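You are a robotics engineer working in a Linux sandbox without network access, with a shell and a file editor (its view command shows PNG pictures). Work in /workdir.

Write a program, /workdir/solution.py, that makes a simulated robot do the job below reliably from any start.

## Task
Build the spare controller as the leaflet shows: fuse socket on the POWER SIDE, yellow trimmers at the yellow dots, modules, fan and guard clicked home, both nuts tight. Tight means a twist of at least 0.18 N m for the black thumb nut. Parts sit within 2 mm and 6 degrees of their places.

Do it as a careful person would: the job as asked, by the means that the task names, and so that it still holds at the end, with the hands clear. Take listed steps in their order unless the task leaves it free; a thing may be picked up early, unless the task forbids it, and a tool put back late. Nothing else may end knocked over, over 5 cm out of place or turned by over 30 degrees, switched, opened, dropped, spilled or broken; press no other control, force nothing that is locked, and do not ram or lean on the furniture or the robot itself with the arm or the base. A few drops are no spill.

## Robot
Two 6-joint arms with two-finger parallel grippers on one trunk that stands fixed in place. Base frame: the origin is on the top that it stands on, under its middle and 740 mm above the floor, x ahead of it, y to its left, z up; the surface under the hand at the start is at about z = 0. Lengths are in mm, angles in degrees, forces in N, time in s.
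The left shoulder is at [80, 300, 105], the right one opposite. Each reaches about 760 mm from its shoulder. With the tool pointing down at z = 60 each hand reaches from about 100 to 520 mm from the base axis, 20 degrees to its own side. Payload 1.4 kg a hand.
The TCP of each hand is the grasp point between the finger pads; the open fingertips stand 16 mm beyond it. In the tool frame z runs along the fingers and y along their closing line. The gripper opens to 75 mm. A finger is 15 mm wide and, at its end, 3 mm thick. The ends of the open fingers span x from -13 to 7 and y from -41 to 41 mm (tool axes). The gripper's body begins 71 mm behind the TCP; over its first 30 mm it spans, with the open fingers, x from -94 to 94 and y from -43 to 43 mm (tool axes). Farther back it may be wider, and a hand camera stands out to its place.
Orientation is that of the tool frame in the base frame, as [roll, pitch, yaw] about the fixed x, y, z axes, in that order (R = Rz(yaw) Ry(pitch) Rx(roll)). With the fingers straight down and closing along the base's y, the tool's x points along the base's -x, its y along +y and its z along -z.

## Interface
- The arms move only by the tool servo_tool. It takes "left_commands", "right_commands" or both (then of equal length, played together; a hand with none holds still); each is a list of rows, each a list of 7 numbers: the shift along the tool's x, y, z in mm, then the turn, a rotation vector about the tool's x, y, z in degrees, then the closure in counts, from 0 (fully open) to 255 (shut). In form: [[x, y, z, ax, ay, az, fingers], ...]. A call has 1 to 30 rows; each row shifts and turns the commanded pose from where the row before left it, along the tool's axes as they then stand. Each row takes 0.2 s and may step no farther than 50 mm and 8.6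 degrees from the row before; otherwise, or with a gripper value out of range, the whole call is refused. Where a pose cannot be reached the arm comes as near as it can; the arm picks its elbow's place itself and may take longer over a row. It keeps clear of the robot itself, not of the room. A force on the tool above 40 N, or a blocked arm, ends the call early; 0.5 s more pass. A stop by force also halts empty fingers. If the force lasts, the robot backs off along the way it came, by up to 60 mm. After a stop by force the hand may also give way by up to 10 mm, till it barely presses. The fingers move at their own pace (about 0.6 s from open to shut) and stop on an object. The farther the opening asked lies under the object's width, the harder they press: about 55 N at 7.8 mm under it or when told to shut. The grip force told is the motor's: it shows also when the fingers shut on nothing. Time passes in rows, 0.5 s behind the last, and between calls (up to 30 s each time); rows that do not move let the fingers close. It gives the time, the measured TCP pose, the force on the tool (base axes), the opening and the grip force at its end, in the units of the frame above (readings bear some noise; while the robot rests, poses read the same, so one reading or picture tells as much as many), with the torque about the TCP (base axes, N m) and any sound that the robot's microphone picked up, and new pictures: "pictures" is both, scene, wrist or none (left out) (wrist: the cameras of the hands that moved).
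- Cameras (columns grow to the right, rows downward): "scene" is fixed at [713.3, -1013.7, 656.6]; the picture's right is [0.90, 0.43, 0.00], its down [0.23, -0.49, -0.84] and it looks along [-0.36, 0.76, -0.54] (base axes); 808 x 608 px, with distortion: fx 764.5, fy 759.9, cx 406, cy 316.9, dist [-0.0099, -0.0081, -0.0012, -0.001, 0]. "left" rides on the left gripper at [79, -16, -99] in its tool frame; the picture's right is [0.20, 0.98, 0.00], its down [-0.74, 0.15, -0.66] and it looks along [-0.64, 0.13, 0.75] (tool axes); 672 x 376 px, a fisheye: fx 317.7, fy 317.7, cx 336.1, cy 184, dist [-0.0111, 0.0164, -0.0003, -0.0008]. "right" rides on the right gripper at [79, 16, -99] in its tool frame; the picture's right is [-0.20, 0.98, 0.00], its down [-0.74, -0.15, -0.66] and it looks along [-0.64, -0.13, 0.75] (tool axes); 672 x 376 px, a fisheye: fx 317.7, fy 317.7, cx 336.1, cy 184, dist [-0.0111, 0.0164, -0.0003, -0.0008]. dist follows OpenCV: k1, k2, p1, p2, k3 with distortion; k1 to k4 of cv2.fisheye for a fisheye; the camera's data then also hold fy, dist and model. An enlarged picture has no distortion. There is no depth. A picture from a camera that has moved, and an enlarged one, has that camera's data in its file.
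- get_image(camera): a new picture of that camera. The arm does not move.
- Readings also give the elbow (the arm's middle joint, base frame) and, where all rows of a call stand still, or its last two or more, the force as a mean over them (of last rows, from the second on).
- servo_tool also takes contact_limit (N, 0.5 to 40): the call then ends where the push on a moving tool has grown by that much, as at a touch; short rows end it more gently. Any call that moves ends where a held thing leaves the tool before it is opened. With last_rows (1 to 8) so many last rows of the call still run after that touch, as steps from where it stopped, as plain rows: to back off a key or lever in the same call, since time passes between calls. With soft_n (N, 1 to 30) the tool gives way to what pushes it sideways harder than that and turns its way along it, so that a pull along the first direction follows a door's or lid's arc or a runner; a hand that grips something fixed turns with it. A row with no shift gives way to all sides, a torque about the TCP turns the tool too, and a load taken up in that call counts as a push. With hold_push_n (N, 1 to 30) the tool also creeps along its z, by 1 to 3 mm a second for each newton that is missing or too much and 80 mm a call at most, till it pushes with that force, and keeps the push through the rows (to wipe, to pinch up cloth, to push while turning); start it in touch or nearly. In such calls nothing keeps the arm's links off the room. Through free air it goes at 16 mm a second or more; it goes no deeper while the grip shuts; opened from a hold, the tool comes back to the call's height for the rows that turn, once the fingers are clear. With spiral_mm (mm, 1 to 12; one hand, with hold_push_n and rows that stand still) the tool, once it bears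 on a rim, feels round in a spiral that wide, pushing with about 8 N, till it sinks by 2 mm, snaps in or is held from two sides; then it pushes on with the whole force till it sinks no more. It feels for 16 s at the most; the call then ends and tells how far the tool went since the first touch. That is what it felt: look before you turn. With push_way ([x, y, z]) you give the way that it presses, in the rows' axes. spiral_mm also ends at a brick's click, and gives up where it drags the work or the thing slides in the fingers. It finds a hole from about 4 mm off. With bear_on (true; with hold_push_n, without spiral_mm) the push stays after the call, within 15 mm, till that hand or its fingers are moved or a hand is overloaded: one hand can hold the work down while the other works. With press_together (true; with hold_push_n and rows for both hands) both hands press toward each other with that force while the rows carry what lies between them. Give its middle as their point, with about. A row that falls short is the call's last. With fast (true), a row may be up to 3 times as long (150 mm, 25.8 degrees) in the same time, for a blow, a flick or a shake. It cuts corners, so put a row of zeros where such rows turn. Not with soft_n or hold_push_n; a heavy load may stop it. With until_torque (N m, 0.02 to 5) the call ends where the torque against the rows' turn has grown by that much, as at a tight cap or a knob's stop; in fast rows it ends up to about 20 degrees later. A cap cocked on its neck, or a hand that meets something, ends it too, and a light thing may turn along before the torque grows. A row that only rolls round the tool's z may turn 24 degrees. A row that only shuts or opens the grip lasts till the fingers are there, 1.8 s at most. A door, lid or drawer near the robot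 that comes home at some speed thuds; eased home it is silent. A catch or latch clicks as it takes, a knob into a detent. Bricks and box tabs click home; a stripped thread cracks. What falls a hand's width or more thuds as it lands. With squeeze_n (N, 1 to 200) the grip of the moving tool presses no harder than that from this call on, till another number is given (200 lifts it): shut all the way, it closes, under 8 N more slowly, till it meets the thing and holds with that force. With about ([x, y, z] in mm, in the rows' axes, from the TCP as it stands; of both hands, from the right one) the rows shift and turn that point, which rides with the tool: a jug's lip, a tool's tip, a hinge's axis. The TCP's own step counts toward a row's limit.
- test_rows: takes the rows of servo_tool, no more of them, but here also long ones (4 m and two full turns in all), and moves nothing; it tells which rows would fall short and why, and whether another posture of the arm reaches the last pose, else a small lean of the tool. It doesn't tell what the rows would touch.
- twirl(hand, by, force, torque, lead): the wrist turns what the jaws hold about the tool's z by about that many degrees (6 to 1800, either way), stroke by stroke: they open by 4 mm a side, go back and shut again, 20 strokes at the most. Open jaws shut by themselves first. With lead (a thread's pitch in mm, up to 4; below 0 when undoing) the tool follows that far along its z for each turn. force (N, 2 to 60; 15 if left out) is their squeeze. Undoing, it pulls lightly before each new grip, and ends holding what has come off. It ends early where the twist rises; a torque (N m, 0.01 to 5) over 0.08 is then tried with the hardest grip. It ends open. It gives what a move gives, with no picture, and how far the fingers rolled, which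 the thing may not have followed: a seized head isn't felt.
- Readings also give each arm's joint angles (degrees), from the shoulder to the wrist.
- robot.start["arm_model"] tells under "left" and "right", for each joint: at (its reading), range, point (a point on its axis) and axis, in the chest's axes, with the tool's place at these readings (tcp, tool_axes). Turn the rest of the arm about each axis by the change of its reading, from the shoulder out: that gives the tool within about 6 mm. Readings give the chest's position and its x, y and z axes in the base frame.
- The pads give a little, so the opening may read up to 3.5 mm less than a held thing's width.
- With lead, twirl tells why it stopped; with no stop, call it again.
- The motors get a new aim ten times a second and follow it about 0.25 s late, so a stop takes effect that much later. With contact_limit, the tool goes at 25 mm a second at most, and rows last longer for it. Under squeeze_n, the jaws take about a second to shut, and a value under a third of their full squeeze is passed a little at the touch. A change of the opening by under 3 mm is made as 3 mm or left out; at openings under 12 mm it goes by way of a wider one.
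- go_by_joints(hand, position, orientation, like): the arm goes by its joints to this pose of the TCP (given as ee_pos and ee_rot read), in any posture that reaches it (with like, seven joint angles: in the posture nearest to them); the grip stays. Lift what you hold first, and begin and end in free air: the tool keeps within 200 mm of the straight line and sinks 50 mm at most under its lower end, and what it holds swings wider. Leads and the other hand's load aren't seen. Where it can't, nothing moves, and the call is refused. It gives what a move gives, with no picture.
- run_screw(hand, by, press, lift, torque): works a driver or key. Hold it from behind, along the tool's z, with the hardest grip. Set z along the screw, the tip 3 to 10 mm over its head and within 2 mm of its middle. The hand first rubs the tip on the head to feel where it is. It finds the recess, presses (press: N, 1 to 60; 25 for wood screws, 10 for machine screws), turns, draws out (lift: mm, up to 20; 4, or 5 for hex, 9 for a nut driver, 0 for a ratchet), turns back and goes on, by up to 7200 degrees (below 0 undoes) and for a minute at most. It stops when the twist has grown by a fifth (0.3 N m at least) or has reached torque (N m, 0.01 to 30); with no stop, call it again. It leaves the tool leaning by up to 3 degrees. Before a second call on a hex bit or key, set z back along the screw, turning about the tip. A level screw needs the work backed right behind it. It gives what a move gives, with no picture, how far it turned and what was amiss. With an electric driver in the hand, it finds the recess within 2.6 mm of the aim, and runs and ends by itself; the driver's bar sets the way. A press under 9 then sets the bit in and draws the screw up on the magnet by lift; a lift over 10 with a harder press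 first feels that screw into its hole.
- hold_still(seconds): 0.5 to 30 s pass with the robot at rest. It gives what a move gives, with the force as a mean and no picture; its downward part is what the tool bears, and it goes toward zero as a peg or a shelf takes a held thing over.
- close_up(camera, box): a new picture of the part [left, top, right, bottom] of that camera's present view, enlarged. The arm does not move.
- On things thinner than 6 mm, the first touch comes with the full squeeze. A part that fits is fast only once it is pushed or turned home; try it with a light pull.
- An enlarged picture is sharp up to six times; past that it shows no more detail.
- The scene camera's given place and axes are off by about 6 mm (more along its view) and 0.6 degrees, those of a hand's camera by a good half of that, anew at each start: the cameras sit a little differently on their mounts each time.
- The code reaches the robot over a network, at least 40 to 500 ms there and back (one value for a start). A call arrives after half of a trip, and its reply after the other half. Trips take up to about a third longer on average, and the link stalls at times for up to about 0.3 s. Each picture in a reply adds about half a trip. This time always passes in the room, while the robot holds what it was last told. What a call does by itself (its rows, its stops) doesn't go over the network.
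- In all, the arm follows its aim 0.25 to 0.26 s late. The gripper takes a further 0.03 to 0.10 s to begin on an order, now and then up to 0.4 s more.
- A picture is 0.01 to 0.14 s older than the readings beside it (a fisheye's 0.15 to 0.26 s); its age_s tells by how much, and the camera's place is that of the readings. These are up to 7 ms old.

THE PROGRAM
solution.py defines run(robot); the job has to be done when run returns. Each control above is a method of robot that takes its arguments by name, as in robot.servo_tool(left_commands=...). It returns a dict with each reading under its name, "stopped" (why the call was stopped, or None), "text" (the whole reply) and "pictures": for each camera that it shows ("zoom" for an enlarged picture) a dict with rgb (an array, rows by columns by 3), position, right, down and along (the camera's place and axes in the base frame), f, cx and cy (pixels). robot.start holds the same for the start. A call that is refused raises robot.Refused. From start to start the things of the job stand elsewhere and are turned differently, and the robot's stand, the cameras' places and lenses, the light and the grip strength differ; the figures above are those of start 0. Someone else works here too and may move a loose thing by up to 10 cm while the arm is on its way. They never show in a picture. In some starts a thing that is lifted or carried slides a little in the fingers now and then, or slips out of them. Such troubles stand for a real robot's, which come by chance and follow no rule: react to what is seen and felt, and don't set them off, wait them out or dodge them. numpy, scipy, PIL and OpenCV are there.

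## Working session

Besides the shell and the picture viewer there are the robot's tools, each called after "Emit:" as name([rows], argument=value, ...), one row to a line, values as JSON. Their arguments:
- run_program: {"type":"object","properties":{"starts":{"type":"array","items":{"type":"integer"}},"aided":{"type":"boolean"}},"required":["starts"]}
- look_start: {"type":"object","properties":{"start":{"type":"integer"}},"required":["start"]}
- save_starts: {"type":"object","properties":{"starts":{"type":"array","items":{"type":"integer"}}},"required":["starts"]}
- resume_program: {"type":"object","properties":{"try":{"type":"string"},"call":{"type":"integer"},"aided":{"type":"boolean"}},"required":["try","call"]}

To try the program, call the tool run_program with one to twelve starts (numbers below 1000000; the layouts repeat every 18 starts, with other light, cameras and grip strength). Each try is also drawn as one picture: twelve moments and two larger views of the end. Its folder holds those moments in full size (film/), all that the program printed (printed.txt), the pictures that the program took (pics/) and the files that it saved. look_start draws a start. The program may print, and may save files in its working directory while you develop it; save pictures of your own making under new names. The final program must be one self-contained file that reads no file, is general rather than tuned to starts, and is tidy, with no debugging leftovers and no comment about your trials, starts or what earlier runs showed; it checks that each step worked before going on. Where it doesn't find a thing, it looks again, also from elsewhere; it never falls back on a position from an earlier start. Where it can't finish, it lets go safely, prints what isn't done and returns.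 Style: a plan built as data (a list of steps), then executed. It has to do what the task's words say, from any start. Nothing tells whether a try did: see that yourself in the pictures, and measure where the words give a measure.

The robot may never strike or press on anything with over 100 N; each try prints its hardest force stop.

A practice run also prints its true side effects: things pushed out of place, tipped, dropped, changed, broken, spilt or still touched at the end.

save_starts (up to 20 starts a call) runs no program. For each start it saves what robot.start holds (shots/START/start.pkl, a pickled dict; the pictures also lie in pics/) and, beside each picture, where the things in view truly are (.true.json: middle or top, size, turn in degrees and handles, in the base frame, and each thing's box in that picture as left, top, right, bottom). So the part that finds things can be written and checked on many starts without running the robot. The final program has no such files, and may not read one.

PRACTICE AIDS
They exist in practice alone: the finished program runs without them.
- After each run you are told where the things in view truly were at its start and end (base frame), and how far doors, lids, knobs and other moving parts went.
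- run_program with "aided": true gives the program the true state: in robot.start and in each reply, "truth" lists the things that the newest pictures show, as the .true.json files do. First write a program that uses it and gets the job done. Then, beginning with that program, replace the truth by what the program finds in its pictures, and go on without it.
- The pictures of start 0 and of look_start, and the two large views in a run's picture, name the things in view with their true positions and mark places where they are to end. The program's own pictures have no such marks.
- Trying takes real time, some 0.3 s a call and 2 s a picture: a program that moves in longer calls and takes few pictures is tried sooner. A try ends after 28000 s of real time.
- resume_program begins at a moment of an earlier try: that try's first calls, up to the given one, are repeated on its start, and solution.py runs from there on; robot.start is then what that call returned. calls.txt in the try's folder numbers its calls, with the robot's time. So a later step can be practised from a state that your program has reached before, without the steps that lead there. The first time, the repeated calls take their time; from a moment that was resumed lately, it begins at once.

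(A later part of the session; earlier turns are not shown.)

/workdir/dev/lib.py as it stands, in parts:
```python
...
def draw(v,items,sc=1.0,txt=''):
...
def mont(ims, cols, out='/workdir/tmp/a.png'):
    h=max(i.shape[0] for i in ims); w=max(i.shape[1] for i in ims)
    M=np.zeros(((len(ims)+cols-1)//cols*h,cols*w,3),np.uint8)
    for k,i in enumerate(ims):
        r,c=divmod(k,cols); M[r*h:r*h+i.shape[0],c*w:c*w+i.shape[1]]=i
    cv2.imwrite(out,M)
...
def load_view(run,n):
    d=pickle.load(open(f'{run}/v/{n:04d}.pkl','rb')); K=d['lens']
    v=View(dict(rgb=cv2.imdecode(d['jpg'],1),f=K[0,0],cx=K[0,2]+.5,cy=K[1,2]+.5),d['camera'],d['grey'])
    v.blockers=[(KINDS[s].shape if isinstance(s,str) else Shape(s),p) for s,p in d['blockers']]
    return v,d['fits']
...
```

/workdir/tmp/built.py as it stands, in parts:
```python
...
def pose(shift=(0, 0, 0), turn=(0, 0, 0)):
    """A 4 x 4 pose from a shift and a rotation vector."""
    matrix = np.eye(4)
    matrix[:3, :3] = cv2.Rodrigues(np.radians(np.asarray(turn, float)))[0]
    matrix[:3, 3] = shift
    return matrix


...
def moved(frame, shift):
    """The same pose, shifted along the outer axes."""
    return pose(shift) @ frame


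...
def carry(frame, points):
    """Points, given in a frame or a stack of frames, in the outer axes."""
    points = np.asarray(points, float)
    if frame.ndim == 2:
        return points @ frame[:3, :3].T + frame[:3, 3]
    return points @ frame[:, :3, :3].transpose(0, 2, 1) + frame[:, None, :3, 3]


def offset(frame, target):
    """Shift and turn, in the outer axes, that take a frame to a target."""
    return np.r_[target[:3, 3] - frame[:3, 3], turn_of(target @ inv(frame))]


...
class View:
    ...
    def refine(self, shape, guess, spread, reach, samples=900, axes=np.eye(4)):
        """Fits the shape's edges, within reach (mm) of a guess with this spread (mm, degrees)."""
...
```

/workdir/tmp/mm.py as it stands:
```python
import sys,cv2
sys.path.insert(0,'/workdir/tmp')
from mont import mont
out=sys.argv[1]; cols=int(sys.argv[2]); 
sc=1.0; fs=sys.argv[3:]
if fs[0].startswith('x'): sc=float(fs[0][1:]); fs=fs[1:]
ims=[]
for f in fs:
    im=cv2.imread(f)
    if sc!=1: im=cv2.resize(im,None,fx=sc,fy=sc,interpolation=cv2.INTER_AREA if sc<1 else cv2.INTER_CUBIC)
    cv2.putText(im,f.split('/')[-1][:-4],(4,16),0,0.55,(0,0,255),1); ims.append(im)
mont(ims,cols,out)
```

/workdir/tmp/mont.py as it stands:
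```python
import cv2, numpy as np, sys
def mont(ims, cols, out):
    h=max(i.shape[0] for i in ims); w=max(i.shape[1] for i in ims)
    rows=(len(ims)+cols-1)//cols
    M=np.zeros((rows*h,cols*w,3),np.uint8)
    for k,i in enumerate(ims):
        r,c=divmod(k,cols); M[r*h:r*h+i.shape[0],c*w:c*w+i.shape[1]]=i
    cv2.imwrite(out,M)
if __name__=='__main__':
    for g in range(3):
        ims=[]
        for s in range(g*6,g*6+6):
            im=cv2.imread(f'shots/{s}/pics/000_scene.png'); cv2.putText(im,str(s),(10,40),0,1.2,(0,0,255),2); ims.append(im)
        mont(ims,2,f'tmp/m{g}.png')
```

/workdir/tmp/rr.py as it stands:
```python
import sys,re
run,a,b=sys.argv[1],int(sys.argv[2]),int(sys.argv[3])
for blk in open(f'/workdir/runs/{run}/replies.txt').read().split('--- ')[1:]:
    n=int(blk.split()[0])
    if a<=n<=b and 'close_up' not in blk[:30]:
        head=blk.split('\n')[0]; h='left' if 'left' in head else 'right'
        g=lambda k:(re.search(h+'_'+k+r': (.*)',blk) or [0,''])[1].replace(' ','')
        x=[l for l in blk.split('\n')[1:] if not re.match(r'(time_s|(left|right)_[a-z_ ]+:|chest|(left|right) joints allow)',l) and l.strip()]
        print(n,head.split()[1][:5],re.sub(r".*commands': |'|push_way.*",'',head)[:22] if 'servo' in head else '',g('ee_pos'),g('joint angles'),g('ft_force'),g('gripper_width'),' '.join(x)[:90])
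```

```bash
cd /workdir; grep -v -E ' lag |spot ' runs/040_start36/log.txt | awk '$1>=840 && $1<=900' | cut -c1-200; ls runs/040_start36/v | grep -E 'jpg' | awk -F_ '$1>=850 && $1<=880'
```

```text
843 before  [ 0.19  0.36 11.94  0.06  0.01 -0.13]
844 enter  [-0.25 -0.77  5.11 -0.13  0.22 -0.13  0.2   0.6   1.1 ]
845 pushed  [-0.32 -1.12 -0.78 -1.42  0.84 -0.06 18.    1.4   0.8  14.2 ]
846    >  servo_tool heard: snap
846 pushed  [ 0.  -1.4 -3.2 -2.1  0.8 -0.1 24.   3.3  0.5 20.9]
849 CHECKPOINT fan offered  [wall 1541 cpu 336] t=1448
849 CHECKPOINT fan done  [wall 1541 cpu 336] t=1448
852 survey  [ 637.6 -262.     4.9]
852 route guard right  [   2.4    4.    56.    39.   638.2 -262.7    4.8]
855 sight guard 0.92x1.00/1.00 [ 0.46 -1.56  1.65 -0.09 -0.18 -0.25]
860 at grip  [ 0.9 -0.4  1.4 -0.3 -0.2  0.3 39.  -0.6]
862 shut  [54.7 56.  -1.   0.4 -0.3  0.2  0.2  0.1]
864 hold guard 0.75x0.99/0.98 [-1.1 -0.6 -1.6  0.1 -0.2 -0.1 54.7]
864 set down  [ 638.2 -262.7    0.1    2.4]
867 hold guard 0.62x1.00/0.98 [-0.3  0.3 -0.2  0.  -0.   0.  54.7]
868    >  servo_tool stopped in row 12 (right hand): the force on the tool changed by as much as was asked; the commanded pose now lies on the row's line, as far along as the tool got STOPPED stopped 
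868 touch  [ 8.    0.05 -1.24  5.74 -0.14  0.05 -0.14 -3.1  -0.6   0.1 ]
874 survey  [ 638.6 -263.4    4.9]
874 route guard right  [   2.4    4.    56.    38.9  638.7 -262.8    4.8]
877 sight guard 0.92x1.00/1.00 [ 1.21  1.67  1.66 -0.22 -0.31 -0.11]
882 at grip  [ 0.1  0.2  0.3  0.3 -0.  -0.1 39.4 -0.6]
883 shut  [54.7 56.   0.   0.7  0.9  0.3  0.1 -0.2]
885 hold guard 0.75x0.99/0.98 [-0.3 -0.4  0.1 -0.1 -0.3  0.2 54.7]
885 set down  [494.8 -95.9   1.    2.   37.    3.3   1. ]
888 hold guard 0.66x1.00/0.98 [-0.1  0.4  0.3  0.  -0.   0.1 54.7]
889    >  servo_tool stopped in row 10 (right hand): the force on the tool changed by as much as was asked; the commanded pose now lies on the row's line, as far along as the tool got STOPPED stopped 
889 touch  [ 8.    0.27  0.14  0.69  0.56  0.06 -0.17  2.5   0.6   0.1 ]
895 survey  [495.  -95.5   5.5]
895 route guard right  [  1.    4.   56.    0.1 496.1 -96.2   4.8]
898 sight guard 0.94x0.98/1.00 [ 0.33 -1.98  0.67  0.36  0.19 -0.16]
0852_survey.jpg
0855_sight_guard.jpg
0864_hold_guard.jpg
0867_hold_guard.jpg
0874_survey.jpg
0877_sight_guard.jpg
```

```bash
cd /workdir; grep -v -E ' lag |spot ' runs/040_start36/log.txt | awk '$1>=905 && $1<=985' | cut -c1-180 | grep -v 'force on the tool changed'; grep -v -E ' lag |spot ' runs/040_start36/log.txt | awk '$1>=1095 && $1<=1135' | cut -c1-180
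```

```text
905 shut  [54.7 56.  -0.2 -0.4 -0.7  0.1 -0.1  0.1]
907 hold guard 0.87x0.98/0.98 [ 0.5 -0.9  0.8  0.1 -0.1 -0.1 54.7]
907 CHECKPOINT guard held  [wall 1604 cpu 345] t=1535
910 hold guard 0.91x0.95/0.96 [ 0.1  1.  -0.1 -0.2  0.2 -0.  54.7]
911 sight hood 0.96x0.99/0.36 [ 0.24 -0.24  0.47 -0.11  0.39 -0.03]
911 line up  [ 0.07  4.2  18.49  0.17  0.12  0.17]
913 hold guard 0.93x0.96/0.96 [ 0.1 -0.5  0.3  0.1  0.  -0.  54.7]
914 sight hood 0.99x0.99/0.34 [ 0.44 -0.81 -0.07 -0.08  0.34 -0.12]
914 line up  [ 0.44  0.34 12.07 -0.07 -0.34  0.1 ]
916 before  [-0.08  0.19  9.12 -0.07 -0.04 -0.1 ]
917 enter  [ 0.11 -0.02  0.19  0.14  0.26  0.    0.8   0.6   3.3 ]
918 pushed  [ 0.98  1.41 -1.92  0.11 -1.34 -0.03 18.    1.5  -0.9  15.5 ]
919    >  servo_tool heard: snap
919 pushed  [ 1.   1.2 -4.2 -0.2 -2.  -0.  24.   1.9 -0.6 21.4]
922 CHECKPOINT guard offered  [wall 1621 cpu 347] t=1552
922 CHECKPOINT guard done  [wall 1621 cpu 347] t=1552
925 survey  [ 382.  -324.8    7.4]
925 route nut right  [   1.     4.    24.8    0.1  381.9 -324.3    7.4]
928 sight nut 0.85x0.80/1.00 [ 1.7  -0.06  1.02  1.4   0.02 -0.69]
933 at grip  [-0.29 -0.08 -1.79 -0.1   0.02 -0.05  1.58  0.03]
935 shut  [24.  24.8  0.2  0.3  0.4 -0.2 -0.1  0. ]
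937 hold nut 0.85x0.79/0.81 [-1.5 -0.7  0.3  0.4 -0.3 -0.2 24. ]
937 CHECKPOINT nut 1 held  [wall 1633 cpu 349] t=1568
940 hold nut 0.89x0.72/0.82 [ 0.1  0.2  0.1  0.2  0.2  0.1 24. ]
941 sight hood 0.97x0.97/0.38 [-0.24 -0.4   0.42 -0.04  0.25  0.07]
941 line up  [-0.3 -1.  35.6  0.4 -0.8 -0.1]
943 hold nut 0.92x0.70/0.82 [ 0.3 -0.1  0.2  0.1 -0.1 -0.1 24. ]
944 sight hood 0.97x0.95/0.38 [-0.17  0.66  0.18 -0.06  0.18  0.16]
944 line up  [ 0.1 -0.8 23.3  0.1 -0.3 -0.1]
948 before  [-0.34 -0.89 18.36  0.05  0.14 -0.15]
949 enter  [ 1.35  0.81 16.74  0.13 -0.56  0.03  1.2  -0.9   5.1 ]
951 hold nut 0.91x0.63/0.83 [-0.3 -0.  -0.3 -0.1  0.   0.2 24. ]
952 sight hood 0.92x0.93/0.49 [ 0.51 -0.16  1.22  0.17  0.05 -0.02]
952 line up  [-1.15  1.04 19.76 -0.15  0.06  0.08]
956 before  [-0.13  0.16 18.73  0.06 -0.03  0.06]
957 enter  [ 1.28  0.36 16.08  0.05 -0.33  0.05  1.   -0.9   6.  ]
958    >  servo_tool the right tool went since the first touch: [0.1, 0.7, 0.2]
958 spiral  [ 2.34  0.73 15.17  2.03 -3.14 -0.17  0.3   0.1  10.6 ]
961 hold nut 0.92x0.69/0.83 [ 0.  -0.1  0.3  0.2 -0.  -0.2 24. ]
962 sight hood 0.93x0.94/0.44 [-0.27 -0.06  0.31 -0.22  0.27  0.24]
962 line up  [ 0.2 -1.9 21.6  0.4 -0.5 -0. ]
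966 before  [-0.33 -0.45 18.06 -0.19 -0.08  0.01]
967 enter  [ 0.69 -0.3  16.31 -0.09 -0.37  0.09  1.7  -0.9   7.5 ]
969 hold nut 0.90x0.62/0.82 [-0.6  0.5 -0.3 -0.  -0.   0.1 24. ]
970 sight hood 0.88x0.93/0.51 [ 0.76 -0.21  1.43  0.19  0.03  0.01]
970 line up  [ 0.41  0.54 16.8  -0.52  0.5   0.25]
974 before  [ 0.67 -0.31 19.15 -0.02 -0.2   0.31]
975 enter  [ 1.13  0.35 15.68  0.17 -0.41  0.1  -0.2   0.3   4.9 ]
976    >  servo_tool the right tool went since the first touch: [0.0, 0.7, 0.3]
976 spiral  [ 2.12  0.27 14.88  2.42 -3.05 -0.65 -0.5   0.6   9.2 ]
979 hold nut 0.92x0.71/0.81 [ 0.6 -0.3  0.2  0.   0.  -0.1 24. ]
980 sight hood 0.94x0.94/0.46 [-0.17 -0.1   0.64 -0.09  0.19  0.17]
980 line up  [ 1.4 -1.1 22.5  0.5 -0.5 -0.4]
982 before  [-0.55 -0.28 18.21  0.    0.08  0.05]
983 enter  [-0.08  0.17  9.24 -0.1   0.18  0.05  0.1   0.1   1.7 ]
985 touch  [ 8.   -0.71 -0.34  5.47  0.1  -0.13  0.04  1.2  -0.3   0.2 ]
1096 hold nut 0.62x0.69/0.92 [ 1.8  0.2 -1.3  0.2 -0.5  1.3 24.7]
1096 CHECKPOINT nut 2 held  [wall 1905 cpu 361] t=1861
1099 hold nut 0.64x0.78/0.92 [ 0.   0.5 -0.5 -0.5  0.3  0.7 24.7]
1100 sight hood 0.76x0.97/0.57 [-0.26  1.13  0.34  0.01  0.02  0.04]
1100 line up  [-1.2  0.3 28.4  0.4 -0.7 -0.9]
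1102 hold nut 0.60x0.78/0.92 [ 0.1  0.1  0.2  0.1  0.5  0.3 24.7]
1103 sight hood 0.76x0.97/0.53 [ 0.05  2.22  0.52 -0.02 -0.1   0.14]
1103 line up  [-0.3  1.1 20.3  0.7 -0.4 -0.7]
1107 before  [ 0.43  1.13 19.71  0.08 -0.01 -0.14]
1108 enter  [ 0.84  0.84 19.03  0.07  0.28  0.26 -0.2   0.3   6.9 ]
1110 hold nut 0.58x0.79/0.91 [-0.2 -0.3 -0.1  0.   0.  -0.1 24.7]
1111 sight hood 0.76x0.97/0.53 [-0.04  1.38  0.3  -0.04 -0.    0.03]
1111 line up  [ 0.2  0.1 20.2  0.6  0.3  0.6]
1115 before  [-0.3 -0.1 21.5 -0.2 -0.1 -0.1]
1116 enter  [-0.3  -0.95 19.89 -0.49  0.14 -0.02  2.7   1.7   8.6 ]
1117    >  servo_tool the right tool went since the first touch: [-0.2, 0.5, -0.2]
1117 spiral  [ 0.58 -0.84 19.18  0.57  1.4  -0.02 -0.5   0.2  10.5 ]
1120 hold nut 0.59x0.79/0.90 [-0.1  0.2  0.1 -0.   0.5 -0.2 24.7]
1121 sight hood 0.76x0.97/0.56 [ 0.16  1.03  0.44  0.01 -0.02 -0.15]
1121 line up  [ 0.4 -0.5 22.1  0.5  0.1  0.1]
1125 before  [-0.1 -0.5 22.5 -0.1  0.   0.1]
1126 enter  [ 0.39 -0.53 19.53 -0.63  0.13  0.09  1.5   1.2   8.9 ]
1128 hold nut 0.62x0.79/0.88 [-0.1 -0.2 -0.2  0.1 -0.1  0.2 24.7]
1129 sight hood 0.77x0.97/0.53 [-0.08  1.63  0.36 -0.05 -0.01  0.01]
1129 line up  [-0.6  0.2 22.2  0.2 -0.  -0.3]
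1132 before  [ 0.  -0.6 22.1 -0.1  0.1  0. ]
1133 enter  [ 0.16 -0.84 19.75 -0.87  0.23  0.11 -0.2   1.    7.8 ]
1134    >  servo_tool the right tool went since the first touch: [-0.3, 0.4, -0.2]
1134 spiral  [-0.68 -0.52 19.2   0.59  1.21 -0.48 -0.3   0.6  11.4 ]
```

```bash
cd /workdir; V=runs/040_start36/v; python tmp/mm.py tmp/a.png 3 x0.7 $V/0943_hold_nut.jpg $V/0944_sight_hood.jpg $V/0969_hold_nut.jpg $V/1110_hold_nut.jpg $V/1111_sight_hood.jpg $V/1096_hold_nut.jpg
```

```text
(no output)
```

View /workdir/tmp/a.png

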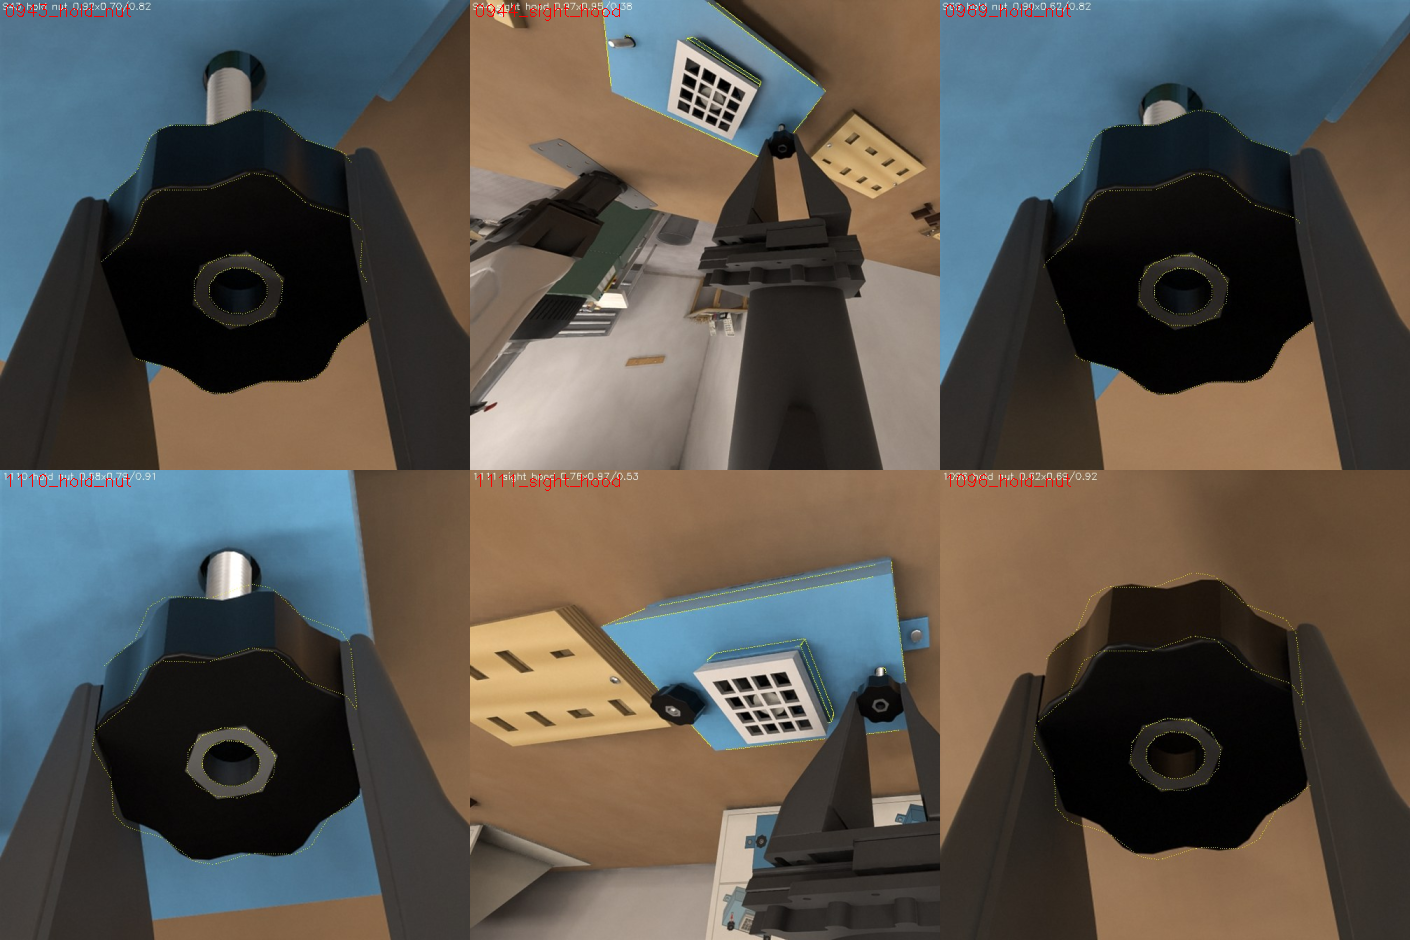

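```bash
cd /workdir; grep -v -E ' lag |spot ' runs/040_start36/log.txt | awk '$1>=1080 && $1<=1096' | cut -c1-180; cat > tmp/h2.py <<'EOF'
import sys; sys.path.insert(0,'/workdir/dev')
from lib import *
v,fits=load_view('runs/040_start36',1096)
name,T=fits[0]; sh=KINDS[name].shape
rng=np.random.default_rng(0); res=[]
for i in range(40):
    g=T@pose(sh.middle)@pose(rng.normal(size=3)*1.5,rng.normal(size=3)*6)@pose(-sh.middle)
    ray=carry(T,sh.middle)-v.eye; g=moved(g,ray/norm(ray)*rng.normal()*4)
    f=v.refine(sh,g,(5,6),2.2,400); res.append(f)
res.sort(key=lambda f:-f.score)
for f in res[:6]: print(round(f.edges,2),round(f.paints,2),offset(T@pose(sh.middle),f.pose@pose(sh.middle)),offset(np.eye(4),inv(T)@f.pose))
mont([draw(v,[(sh,T,(0,255,255))]),draw(v,[(sh,res[0].pose,(0,255,255))])],2)
EOF
python tmp/h2.py
```

```text
1080 sight nut 0.79x0.83/1.00 [-0.83 -0.38  0.15 -1.4   0.25  0.53]
1081 sight hood 0.77x0.95/0.54 [ 0.62 -0.09  0.35  0.04 -0.03 -0.02]
1081 CHECK nut 1  [-0.86 -0.81  0.06 -1.45  0.22 -1.75]
1081 CHECKPOINT nut 1 done  [wall 1888 cpu 359] t=1838
1084 survey 0.00x0.00/0.00 [462.7 -45.5   7.4]
1084 route nut right  [902.1   3.8  24.8   0.  461.9 -45.6   7.4]
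1087 sight nut 0.89x0.82/1.00 [-0.02  0.28  1.95  2.24  0.41 -0.01]
1092 at grip  [0.82 0.61 0.7  0.1  0.14 0.05 2.16 0.04]
1094 shut  [24.7 24.8  0.9  0.4  0.7 -0.1  0.   0. ]
1096 hold nut 0.62x0.69/0.92 [ 1.8  0.2 -1.3  0.2 -0.5  1.3 24.7]
1096 CHECKPOINT nut 2 held  [wall 1905 cpu 361] t=1861
0.87 0.66 [-0.12 -1.68 -2.47  0.2   0.01 -6.38] [-0.32 -1.69 -2.42  0.24 -0.21 -6.37]
0.86 0.66 [-0.14 -1.7  -2.52  0.2   0.15 -6.45] [-0.36 -1.71 -2.47  0.26 -0.08 -6.45]
0.86 0.66 [-0.13 -1.7  -2.5   0.21  0.17 -6.54] [-0.35 -1.7  -2.45  0.27 -0.06 -6.54]
0.86 0.66 [-0.14 -1.69 -2.5   0.23  0.19 -6.46] [-0.36 -1.69 -2.45  0.3  -0.05 -6.46]
0.86 0.66 [-0.12 -1.68 -2.47  0.22  0.06 -6.39] [-0.33 -1.68 -2.42  0.27 -0.17 -6.38]
0.86 0.66 [-0.14 -1.69 -2.5   0.21  0.11 -6.4 ] [-0.35 -1.7  -2.45  0.26 -0.12 -6.39]
```

View /workdir/tmp/a.png

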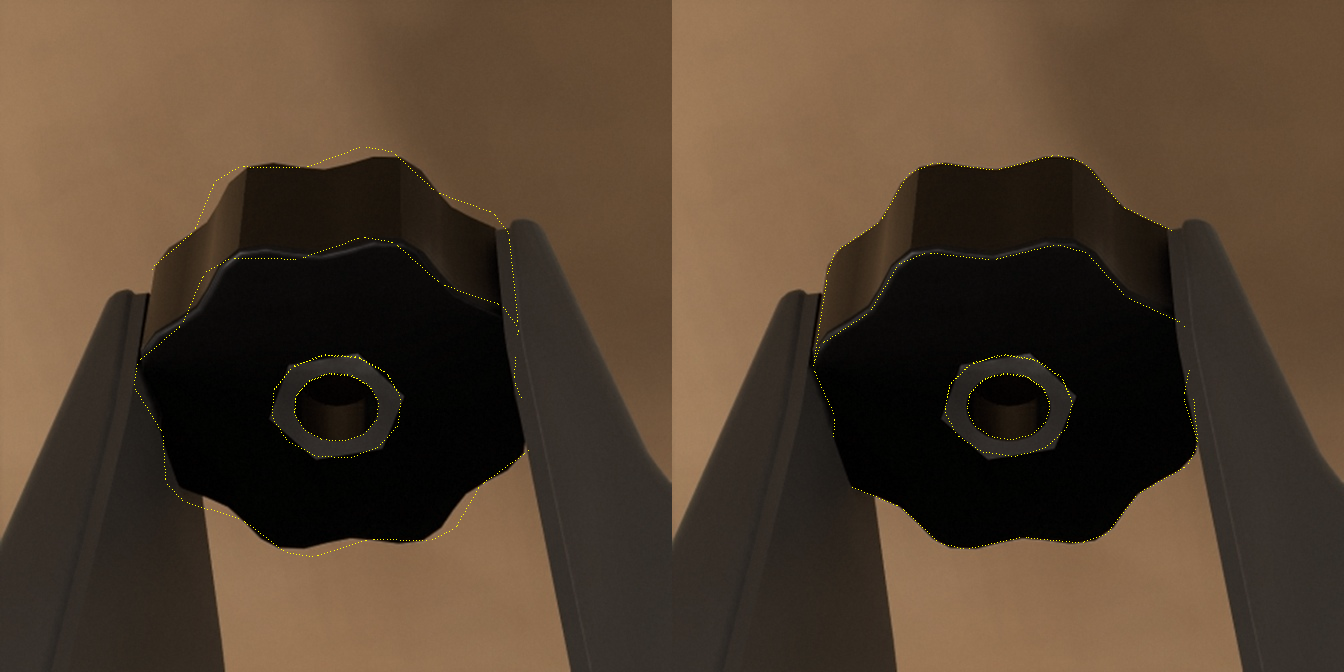

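```bash
cd /workdir; cat > tmp/h3.py <<'EOF'
import sys; sys.path.insert(0,'/workdir/dev')
from lib import *
tag=sys.argv[1]; out=[]
for run in sorted(glob.glob('runs/040*')):
  for f in sorted(glob.glob(f'{run}/v/*_{tag}_*.jpg')):
    n=int(os.path.basename(f)[:4])
    v,fits=load_view(run,n); name,T=fits[0]; sh=KINDS[name].shape
    big=sh.radius>45
    f0=v.refine(sh,T,(.05,.02),.1)
    rng=np.random.default_rng(0); res=[]
    for i in range(14):
        g=T@pose(sh.middle)@pose(rng.normal(size=3)*1.5,rng.normal(size=3)*(1 if big else 4))@pose(-sh.middle)
        ray=carry(T,sh.middle)-v.eye; g=moved(g,ray/norm(ray)*rng.normal()*2)
        res.append(v.refine(sh,g,(5,1.5 if big else 6),4 if big else 2.2,400))
    b=max(res,key=lambda f:f.score); b=v.refine(sh,b.pose,(5,1.5 if big else 6),.5)
    d=offset(np.eye(4),inv(T@pose(sh.middle))@b.pose@pose(sh.middle))
    out.append((run,n,name,f0.score,b.score,d))
    if b.edges>f0.edges+.08 or f0.score<.45: print(run[5:],n,name,f'{f0.edges:.2f}x{f0.paints:.2f} -> {b.edges:.2f}x{b.paints:.2f}/{b.shown:.2f}',d.round(1),flush=True)
pickle.dump(out,open(f'tmp/h3_{tag}.pkl','wb')); print(len(out))
EOF
(python tmp/h3.py hold > tmp/h3_hold.txt &  python tmp/h3.py sight > tmp/h3_sight.txt; wait); cat tmp/h3_hold.txt; echo; cat tmp/h3_sight.txt
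```

```text
040_start26 312 driver 0.64x0.75 -> 0.92x0.82/0.65 [-0.5 -0.6 -4.2 -1.7  6.4  0.2]
040_start26 407 driver 0.71x0.79 -> 0.93x0.88/0.62 [-0.9 -0.1 -1.   0.3  3.8 -0.1]
040_start26 761 fuse 0.84x0.93 -> 0.96x0.96/0.77 [-0.7 -3.4 -0.3 -3.5 -0.2  3.3]
040_start30 329 driver 0.82x0.89 -> 0.91x0.91/0.68 [-0.5  0.1 -3.3 -0.2 -1.4  0. ]
040_start30 666 fuse 0.82x0.92 -> 0.92x0.92/0.55 [ 0.2  0.1 -0.3 -0.   0.8  0.7]
040_start36 214 driver 0.83x0.75 -> 0.97x0.81/0.56 [-2.1 -0.2 -2.5  0.2  8.1  0.1]
040_start36 217 driver 0.80x0.85 -> 0.94x0.88/0.52 [-0.2 -1.  -3.5  3.9  1.5 -0.1]
040_start36 286 driver 0.72x0.94 -> 0.82x0.94/0.75 [-0.8  0.1  0.2  0.2  3.   0.5]
040_start36 399 driver 0.90x0.47 -> 0.91x0.47/0.54 [-0.  -0.  -0.1 -0.2 -0.1  0. ]
040_start36 467 driver 0.87x0.67 -> 0.96x0.68/0.91 [-0.5 -0.3 -1.6 -4.4 -0.4  1.3]
040_start36 1096 nut 0.61x0.66 -> 0.83x0.66/0.92 [-0.4 -1.8 -2.5  0.1 -0.3 -6.2]
040_start36 1099 nut 0.63x0.77 -> 0.84x0.80/0.87 [-0.5 -1.9 -2.6 -0.1  0.4 -5.7]
040_start36 1102 nut 0.62x0.75 -> 0.81x0.77/0.86 [-0.4 -2.1 -2.7 -0.6 -0.3 -5.4]
040_start36 1110 nut 0.61x0.79 -> 0.82x0.80/0.88 [-0.4 -2.1 -2.7 -0.5 -0.3 -5.4]
040_start36 1120 nut 0.64x0.80 -> 0.82x0.81/0.87 [-0.4 -2.  -2.5 -0.7 -0.1 -5. ]
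040_start36 1128 nut 0.65x0.78 -> 0.82x0.80/0.88 [-0.3 -1.9 -2.4 -0.7 -0.3 -4.8]
040_start36 1137 nut 0.65x0.76 -> 0.82x0.76/0.87 [-0.3 -1.6 -2.1 -0.5 -0.4 -4.2]
040_start36 1149 nut 0.68x0.74 -> 0.83x0.73/0.88 [-0.2 -1.2 -1.6 -0.  -0.1 -3.8]
270

040_start26 69 base 0.00x0.00 -> 0.00x0.00/0.00 [ 1.4 -0.3 -1.3  0.1 -0.5  0.4]
040_start26 85 board 0.12x0.23 -> 0.14x0.22/0.91 [-0.1 -0.1  1.7  0.2  0.9 -0.3]
040_start26 111 base 0.58x0.96 -> 0.68x0.97/0.51 [-0.4 -1.2  1.4  2.1 -0.5 -0.1]
040_start26 662 fuse 0.98x0.30 -> 0.98x0.30/1.00 [-0.1 -0.4 -0.   1.4 -0.1 -0.9]
040_start26 678 fuse 0.98x0.31 -> 0.98x0.31/1.00 [-0.  -0.1 -0.   1.  -0.1 -0.3]
040_start26 694 fuse 0.98x0.30 -> 0.98x0.30/1.00 [-0.1 -0.4 -0.   1.6 -0.1 -0.7]
040_start26 704 fuse 0.98x0.30 -> 0.98x0.30/1.00 [-0.1 -0.4 -0.   1.4 -0.1 -0.5]
040_start26 714 fuse 0.79x0.96 -> 0.95x0.92/1.00 [-4.2  8.  -1.5 -0.9 -1.3 -7.9]
040_start26 742 fuse 0.41x0.88 -> 0.55x0.85/1.00 [  1.6   0.2 -10.2  -5.1  -4.3   1.1]
040_start30 69 base 0.56x0.96 -> 0.65x0.96/0.52 [-0.5 -1.   1.5  1.8 -0.5 -0.1]
040_start30 560 fuse 0.86x0.97 -> 0.97x0.97/1.00 [-1.7  3.1  0.8  1.7  1.  -5.2]
040_start30 624 board 0.53x0.71 -> 0.85x0.72/0.35 [ 2.3 -0.3  4.  -2.8 -0.2 -0.1]
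040_start30 660 board 0.47x0.73 -> 0.86x0.73/0.32 [ 2.6 -0.4  4.3 -3.  -0.2 -0.1]
040_start30 699 board 0.69x0.76 -> 0.86x0.75/0.35 [ 0.   0.4  0.6 -2.9  0.   0.1]
040_start36 135 base 0.00x0.00 -> 0.00x0.00/0.00 [ 1.2 -0.3 -1.4  0.1 -0.5  0.4]
040_start36 160 base 0.00x0.00 -> 0.00x0.00/0.00 [ 1.4 -0.3 -1.4  0.1 -0.5  0.4]
295
```

```bash
cd /workdir; V=runs/040_start26/v; python tmp/mm.py tmp/a.png 4 x0.55 $V/0662_sight_fuse.jpg $V/0714_sight_fuse.jpg $V/0742_sight_fuse.jpg $V/0085_sight_board.jpg $V/0111_sight_base.jpg $V/0312_hold_driver.jpg $V/0761_hold_fuse.jpg runs/040_start36/v/0399_hold_driver.jpg;  grep -v -E ' lag |spot ' runs/040_start26/log.txt | awk '($1>=60 && $1<=135)' | cut -c1-160 | grep -v 'force on the tool changed'
```

```text
62 at grip  [ 0.39 -0.1   0.24  0.01 -0.04 -0.09  2.71 -0.05]
63 shut  [13.3  13.8   0.26 -0.59  0.72  0.03  0.09  0.2 ]
65 hold board 0.91x0.65/0.78 [-0.44  0.52 -0.53  0.03  0.08 -0.1  13.3 ]
65 CHECKPOINT board held  [wall 139 cpu 40] t=126
68 hold board 0.89x0.72/0.78 [ 0.08 -0.29 -0.04 -0.05 -0.07  0.13 13.3 ]
69 sight base 0.00x0.00/0.00 [ 0.  0.  0.  0.  0. -0.]
69 TROUBLE board  the base is not where it was @ persist>fit>offer>enter>look_again>sight
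72 set down  [ 237.2 -400.6    0.     0.     2.9    1.3    1. ]
75 hold board 0.90x0.65/0.79 [ 0.04  0.15  0.07 -0.11 -0.04  0.   13.3 ]
76 touch  [ 8.   -1.6   0.43  0.23  0.03  0.48 -0.2  -1.3   0.9  -0.5 ]
82 survey  [ 235.6 -400.1   10. ]
82 route board right  [   1.1    4.    30.     0.6  236.2 -401.1   10.3]
85 sight board 0.12x0.23/0.92 [ 1.14  2.07 -2.09  0.45 -0.    0.46]
85 TROUBLE board  the board is not where it was @ persist>fit>fetch>take>pick>reach_for>sight
92 survey  [ 236.2 -401.1   10.3]
95 survey  [ 236.2 -401.1   10.3]
98 survey  [ 251.5 -490.5   10.8]
98 route board right  [   1.1    4.    30.     3.9  251.5 -490.9   11.3]
101 sight board 0.91x0.80/0.91 [-0.96  1.49 -1.45  0.16 -0.24 -0.1 ]
103 at grip  [-0.56  1.43 -0.36  0.14 -0.01  0.16  3.69  0.06]
105 shut  [29.3 30.  -0.9 -0.  -0.  -0.   0.3 -0. ]
107 hold board 0.86x0.75/0.83 [-1.2  0.4 -0.2 -0.1  0.1 -0.2 29.3]
107 CHECKPOINT board held  [wall 213 cpu 61] t=197
110 hold board 0.88x0.78/0.83 [ 0.1  0.  -0.1  0.  -0.   0.  29.3]
111 sight base 0.61x0.97/0.53 [ 0.61  1.84  0.5   0.11 -0.01  0.04]
111 line up  [ 0.6 -0.5 73.   0.6 -0.3  0.4]
113 hold board 0.87x0.77/0.83 [-0.  -0.1  0.1 -0.1  0.  -0.  29.3]
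114 sight base 0.89x0.93/0.53 [-0.61  1.48 -0.52  0.13  0.    0.19]
114 line up  [ 0.7  2.8 57.4  0.6 -0.1 -0.1]
118 before  [ 0.4  2.5 57.5  0.7 -0.2 -0. ]
119 enter  [ 0.6  2.3 55.9  1.9 -0.3 -0.   2.9  0.4 13.6]
121 hold board 0.86x0.77/0.83 [ 0.   0.4  0.1 -0.3  0.1  0.1 29.3]
122 sight base 0.60x0.89/0.51 [ 0.64  0.95  0.59 -0.17 -0.04  0.21]
122 line up  [-1.6 -2.8 45.1 -2.2  0.8  0.1]
126 before  [ 0.4 -0.9 57.6 -0.3  0.1  0. ]
127 enter  [-0.5  1.5 54.8  1.6 -0.1  0.1  3.2 -0.8 14.1]
128    >  servo_tool the right tool went since the first touch: [-3.6, 1.6, -47.6] | stopped in row 8 (right hand): it sank and bears again, or is held from two
128 spiral  [-1.12 -1.85  9.14 -0.11 -7.05  0.46 -0.5   0.1   0.  ]
131 touch  [ 8.   -1.84 -0.56 -0.08 -0.38  0.48 -0.14 -1.   -0.2   0.1 ]
134 CHECKPOINT board offered  [wall 257 cpu 62] t=236
135 sight board 0.90x0.82/0.77 [ 0.34 -0.53  1.    0.34 -0.13 -0.09]
```

View /workdir/tmp/a.png

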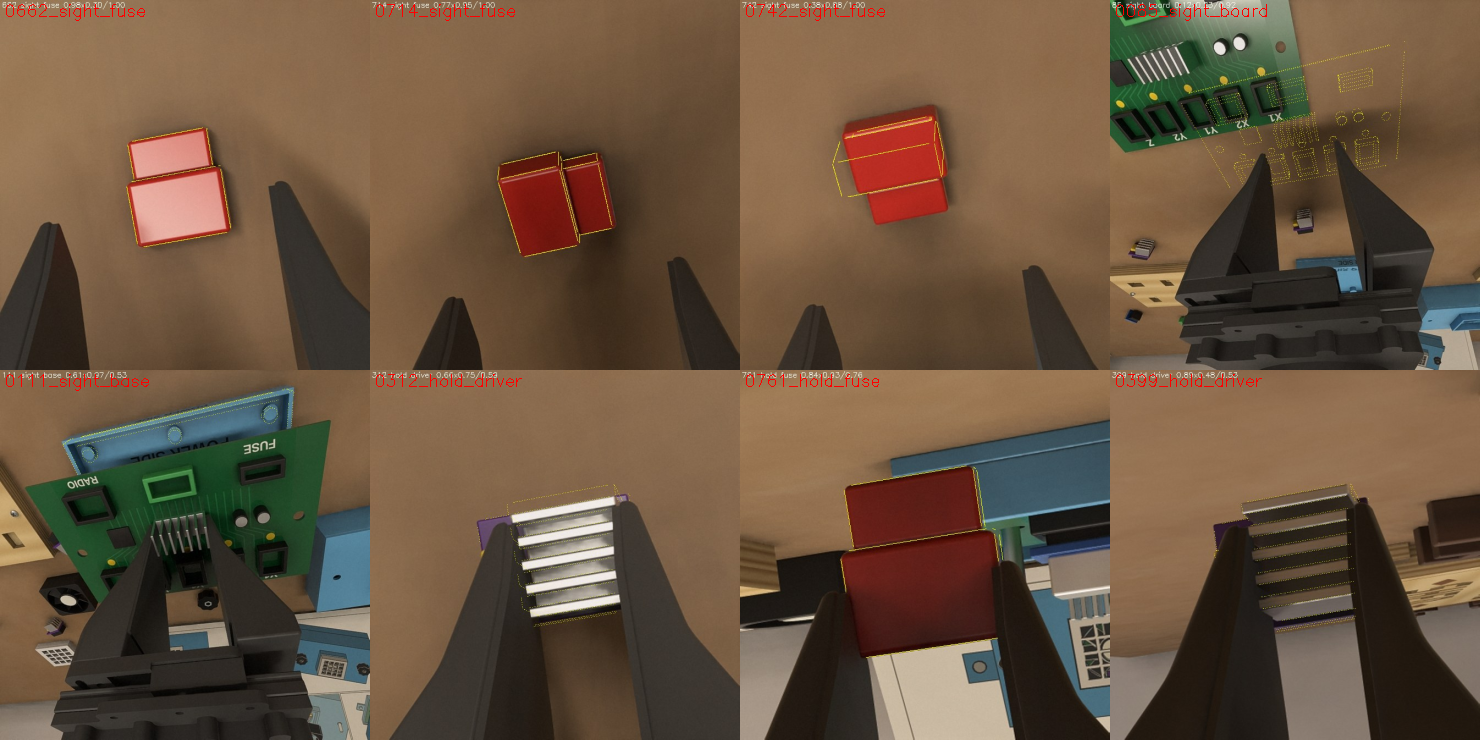

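```bash
cd /workdir; V=runs/040_start26/v; python - <<'EOF'
import sys; sys.path.insert(0,'/workdir/dev')
from lib import *
ims=[]
for run,n in (('040_start26',113),('040_start26',114),('040_start26',122),('040_start26',111)):
    v,fits=load_view('runs/'+run,n); name,T=fits[0]
    im=draw(v,[(KINDS[name].shape,T,(0,0,255))],1.15,str(n)); ims.append(im[:430])
mont(ims,2)
EOF
python tmp/rr.py 040_start26 111 122
```

```text
112 servo 8} [383.3,-175.0,86.7] [23.9,23.3,0.0,84.8,69.3,90.0,-22.6] [2.2,0.4,8.1] 29.3 
115 servo 2} [383.0,-175.1,86.9] [23.9,23.1,0.0,85.0,69.2,89.9,-22.6] [3.4,0.7,7.6] 29.3 
116 servo 1} [383.0,-175.3,86.8] [23.8,23.1,0.0,85.0,69.2,89.9,-22.6] [2.4,1.0,6.9] 29.3 
117 servo 1} [382.9,-175.0,87.0] [23.9,23.0,0.0,85.1,69.1,90.0,-22.6] [2.7,1.3,7.2] 29.3 
118 servo 1} [382.8,-175.0,86.9] [23.9,23.0,0.0,85.1,69.1,89.9,-22.6] [2.9,0.6,7.1] 29.3 
119 servo 5} [382.6,-175.6,85.5] [23.8,21.8,0.0,86.9,67.4,89.7,-22.8] [2.9,0.4,13.6] 29.3 
120 servo 9} [380.0,-177.2,75.0] [24.1,25.5,0.0,84.8,70.1,90.6,-22.6] [-2.0,-1.1,-1.3] 29.3 
```

View /workdir/tmp/a.png

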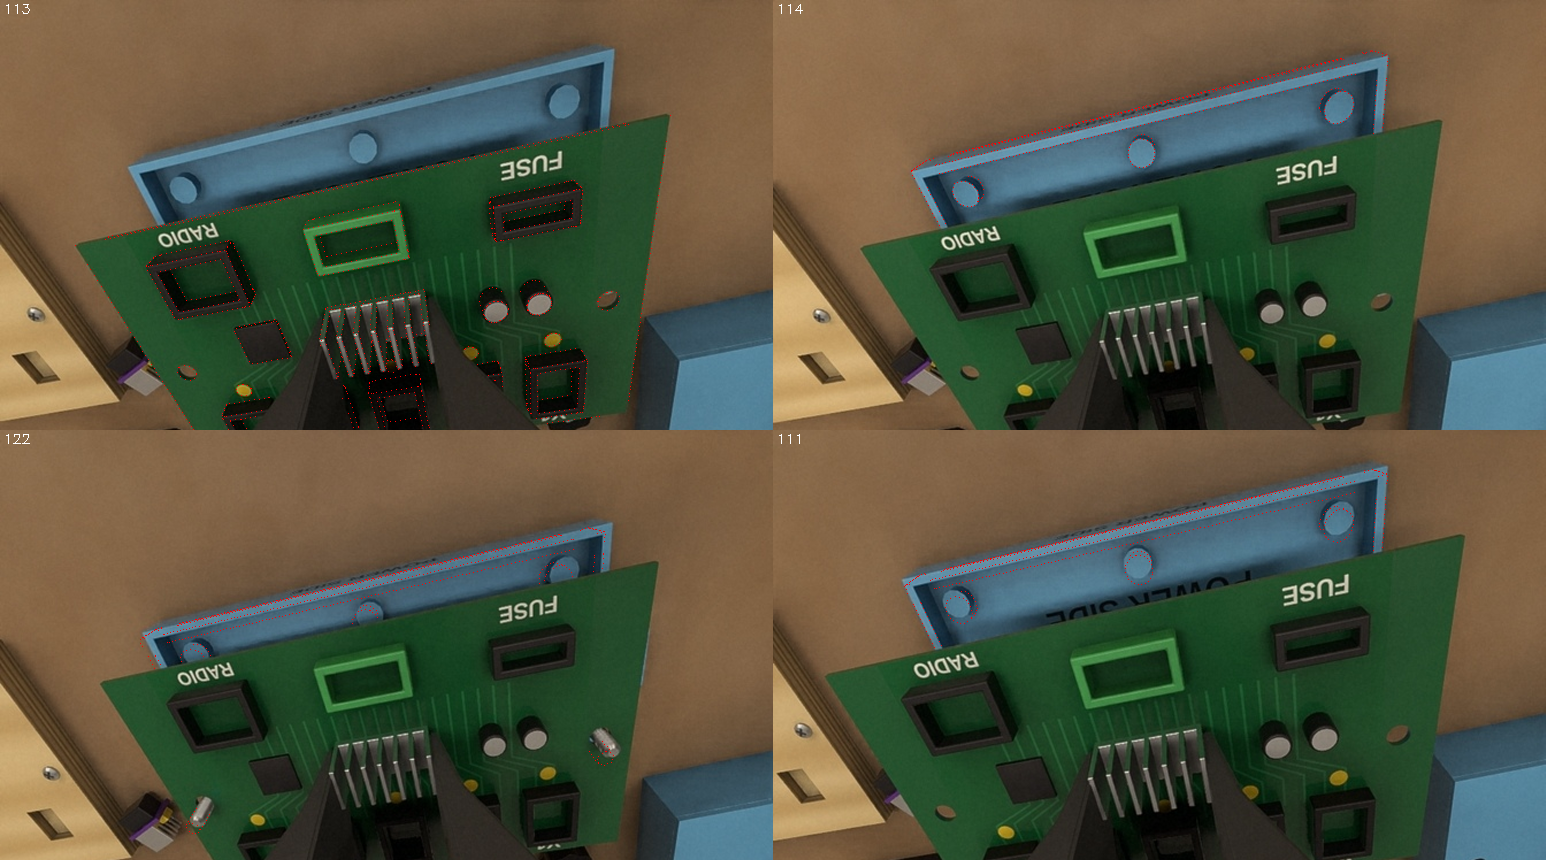

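```bash
cd /workdir; cat > tmp/h2.py <<'EOF'
import sys; sys.path.insert(0,'/workdir/dev')
from lib import *
ims=[]
for run,n in (('040_start26',111),('040_start26',122),('040_start30',69),('040_start36',188)):
    v,fits=load_view('runs/'+run,n)
    name,T=fits[0]; sh=KINDS[name].shape
    rng=np.random.default_rng(0); res=[]
    for i in range(40):
        g=T@pose(sh.middle)@pose(rng.normal(size=3)*2,rng.normal(size=3)*.3)@pose(-sh.middle)
        f=v.refine(sh,g,(3,.7),1.5,400); res.append(f)
    res.sort(key=lambda f:-f.score)
    print(run,n)
    for f in res[:40:5]: print(round(f.edges,2),round(f.paints,2),offset(np.eye(4),inv(T)@f.pose))
    ims.append(draw(v,[(sh,res[0].pose,(0,0,255))],1.15)[:400])
mont(ims,2)
EOF
python tmp/h2.py
```

```text
040_start26 111
0.88 0.9 [ 0.03 -2.41 -0.2  -0.31  0.28  0.05]
0.71 0.95 [ 0.06 -0.38 -0.43 -0.62  0.13 -0.02]
0.59 0.95 [ 1.08 -0.72  3.77  0.38  0.25  0.21]
0.56 0.94 [-2.62  0.15 -0.67  0.25  0.12  0.01]
0.51 0.97 [ 1.98  0.48 -3.25 -0.22 -0.1  -0.02]
0.39 0.94 [ 1.27 -0.32 -3.66  0.06 -0.34  0.7 ]
0.22 0.96 [ 0.13  3.16 -0.23 -0.23 -0.13 -0.21]
0.17 0.96 [-0.1   4.43 -0.05  0.06 -0.07  0.08]
040_start26 122
0.87 0.89 [-1.43 -1.88 -3.62 -0.31 -0.75 -0.11]
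0.83 0.84 [-0.53 -2.6   1.81 -0.12 -0.21 -0.01]
0.6 0.9 [-1.31 -0.34  2.68  0.52 -0.29 -0.03]
0.61 0.81 [ 1.95 -0.53  3.1  -0.16 -0.27  0.04]
0.54 0.9 [-0.71  0.18 -1.27 -0.09 -0.51 -0.06]
0.44 0.89 [-1.86  0.05  0.1   0.37  0.61  0.07]
0.21 0.8 [-0.33  2.9   0.98 -0.16 -0.79 -0.15]
0.18 0.83 [-2.77  2.61  0.42  0.7  -0.34  0.47]
040_start30 69
0.84 0.9 [-0.03 -2.51 -0.05 -0.16 -0.17 -0.04]
0.71 0.91 [-1.17 -2.94  3.25  0.03  0.11 -0.01]
0.58 0.96 [-0.12 -0.02 -0.18 -0.38 -0.41 -0.06]
0.54 0.95 [ 2.04 -0.96  3.55 -0.22 -0.17 -0.07]
0.51 0.95 [-3.65  0.19 -1.21 -0.02 -0.05 -0.01]
0.34 0.96 [-1.    0.35 -1.72  0.35  0.31  0.05]
0.2 0.95 [-0.71  2.83  1.62 -0.12 -0.6  -0.12]
0.15 0.96 [ 0.67  2.53  0.78 -0.27 -0.02 -0.13]
040_start36 188
0.95 0.94 [ 0.01 -2.28 -0.22 -0.39  0.3   0.07]
0.86 0.92 [-1.25 -2.59  2.47 -0.12  0.13  0.01]
0.65 0.98 [-0.1   0.02 -0.27 -0.19 -0.48 -0.07]
0.64 0.96 [-1.73 -0.52  3.53  0.1  -0.   -0.08]
0.6 0.96 [-2.53  0.16 -0.82  0.32  0.11 -0.01]
0.31 0.99 [ 0.23  0.28 -0.45 -0.64  0.06 -0.28]
0.22 0.99 [-0.01  3.22 -0.18 -0.15  0.06  0.01]
0.17 0.98 [-0.24  4.63 -0.02  0.09 -0.08  0.21]
```

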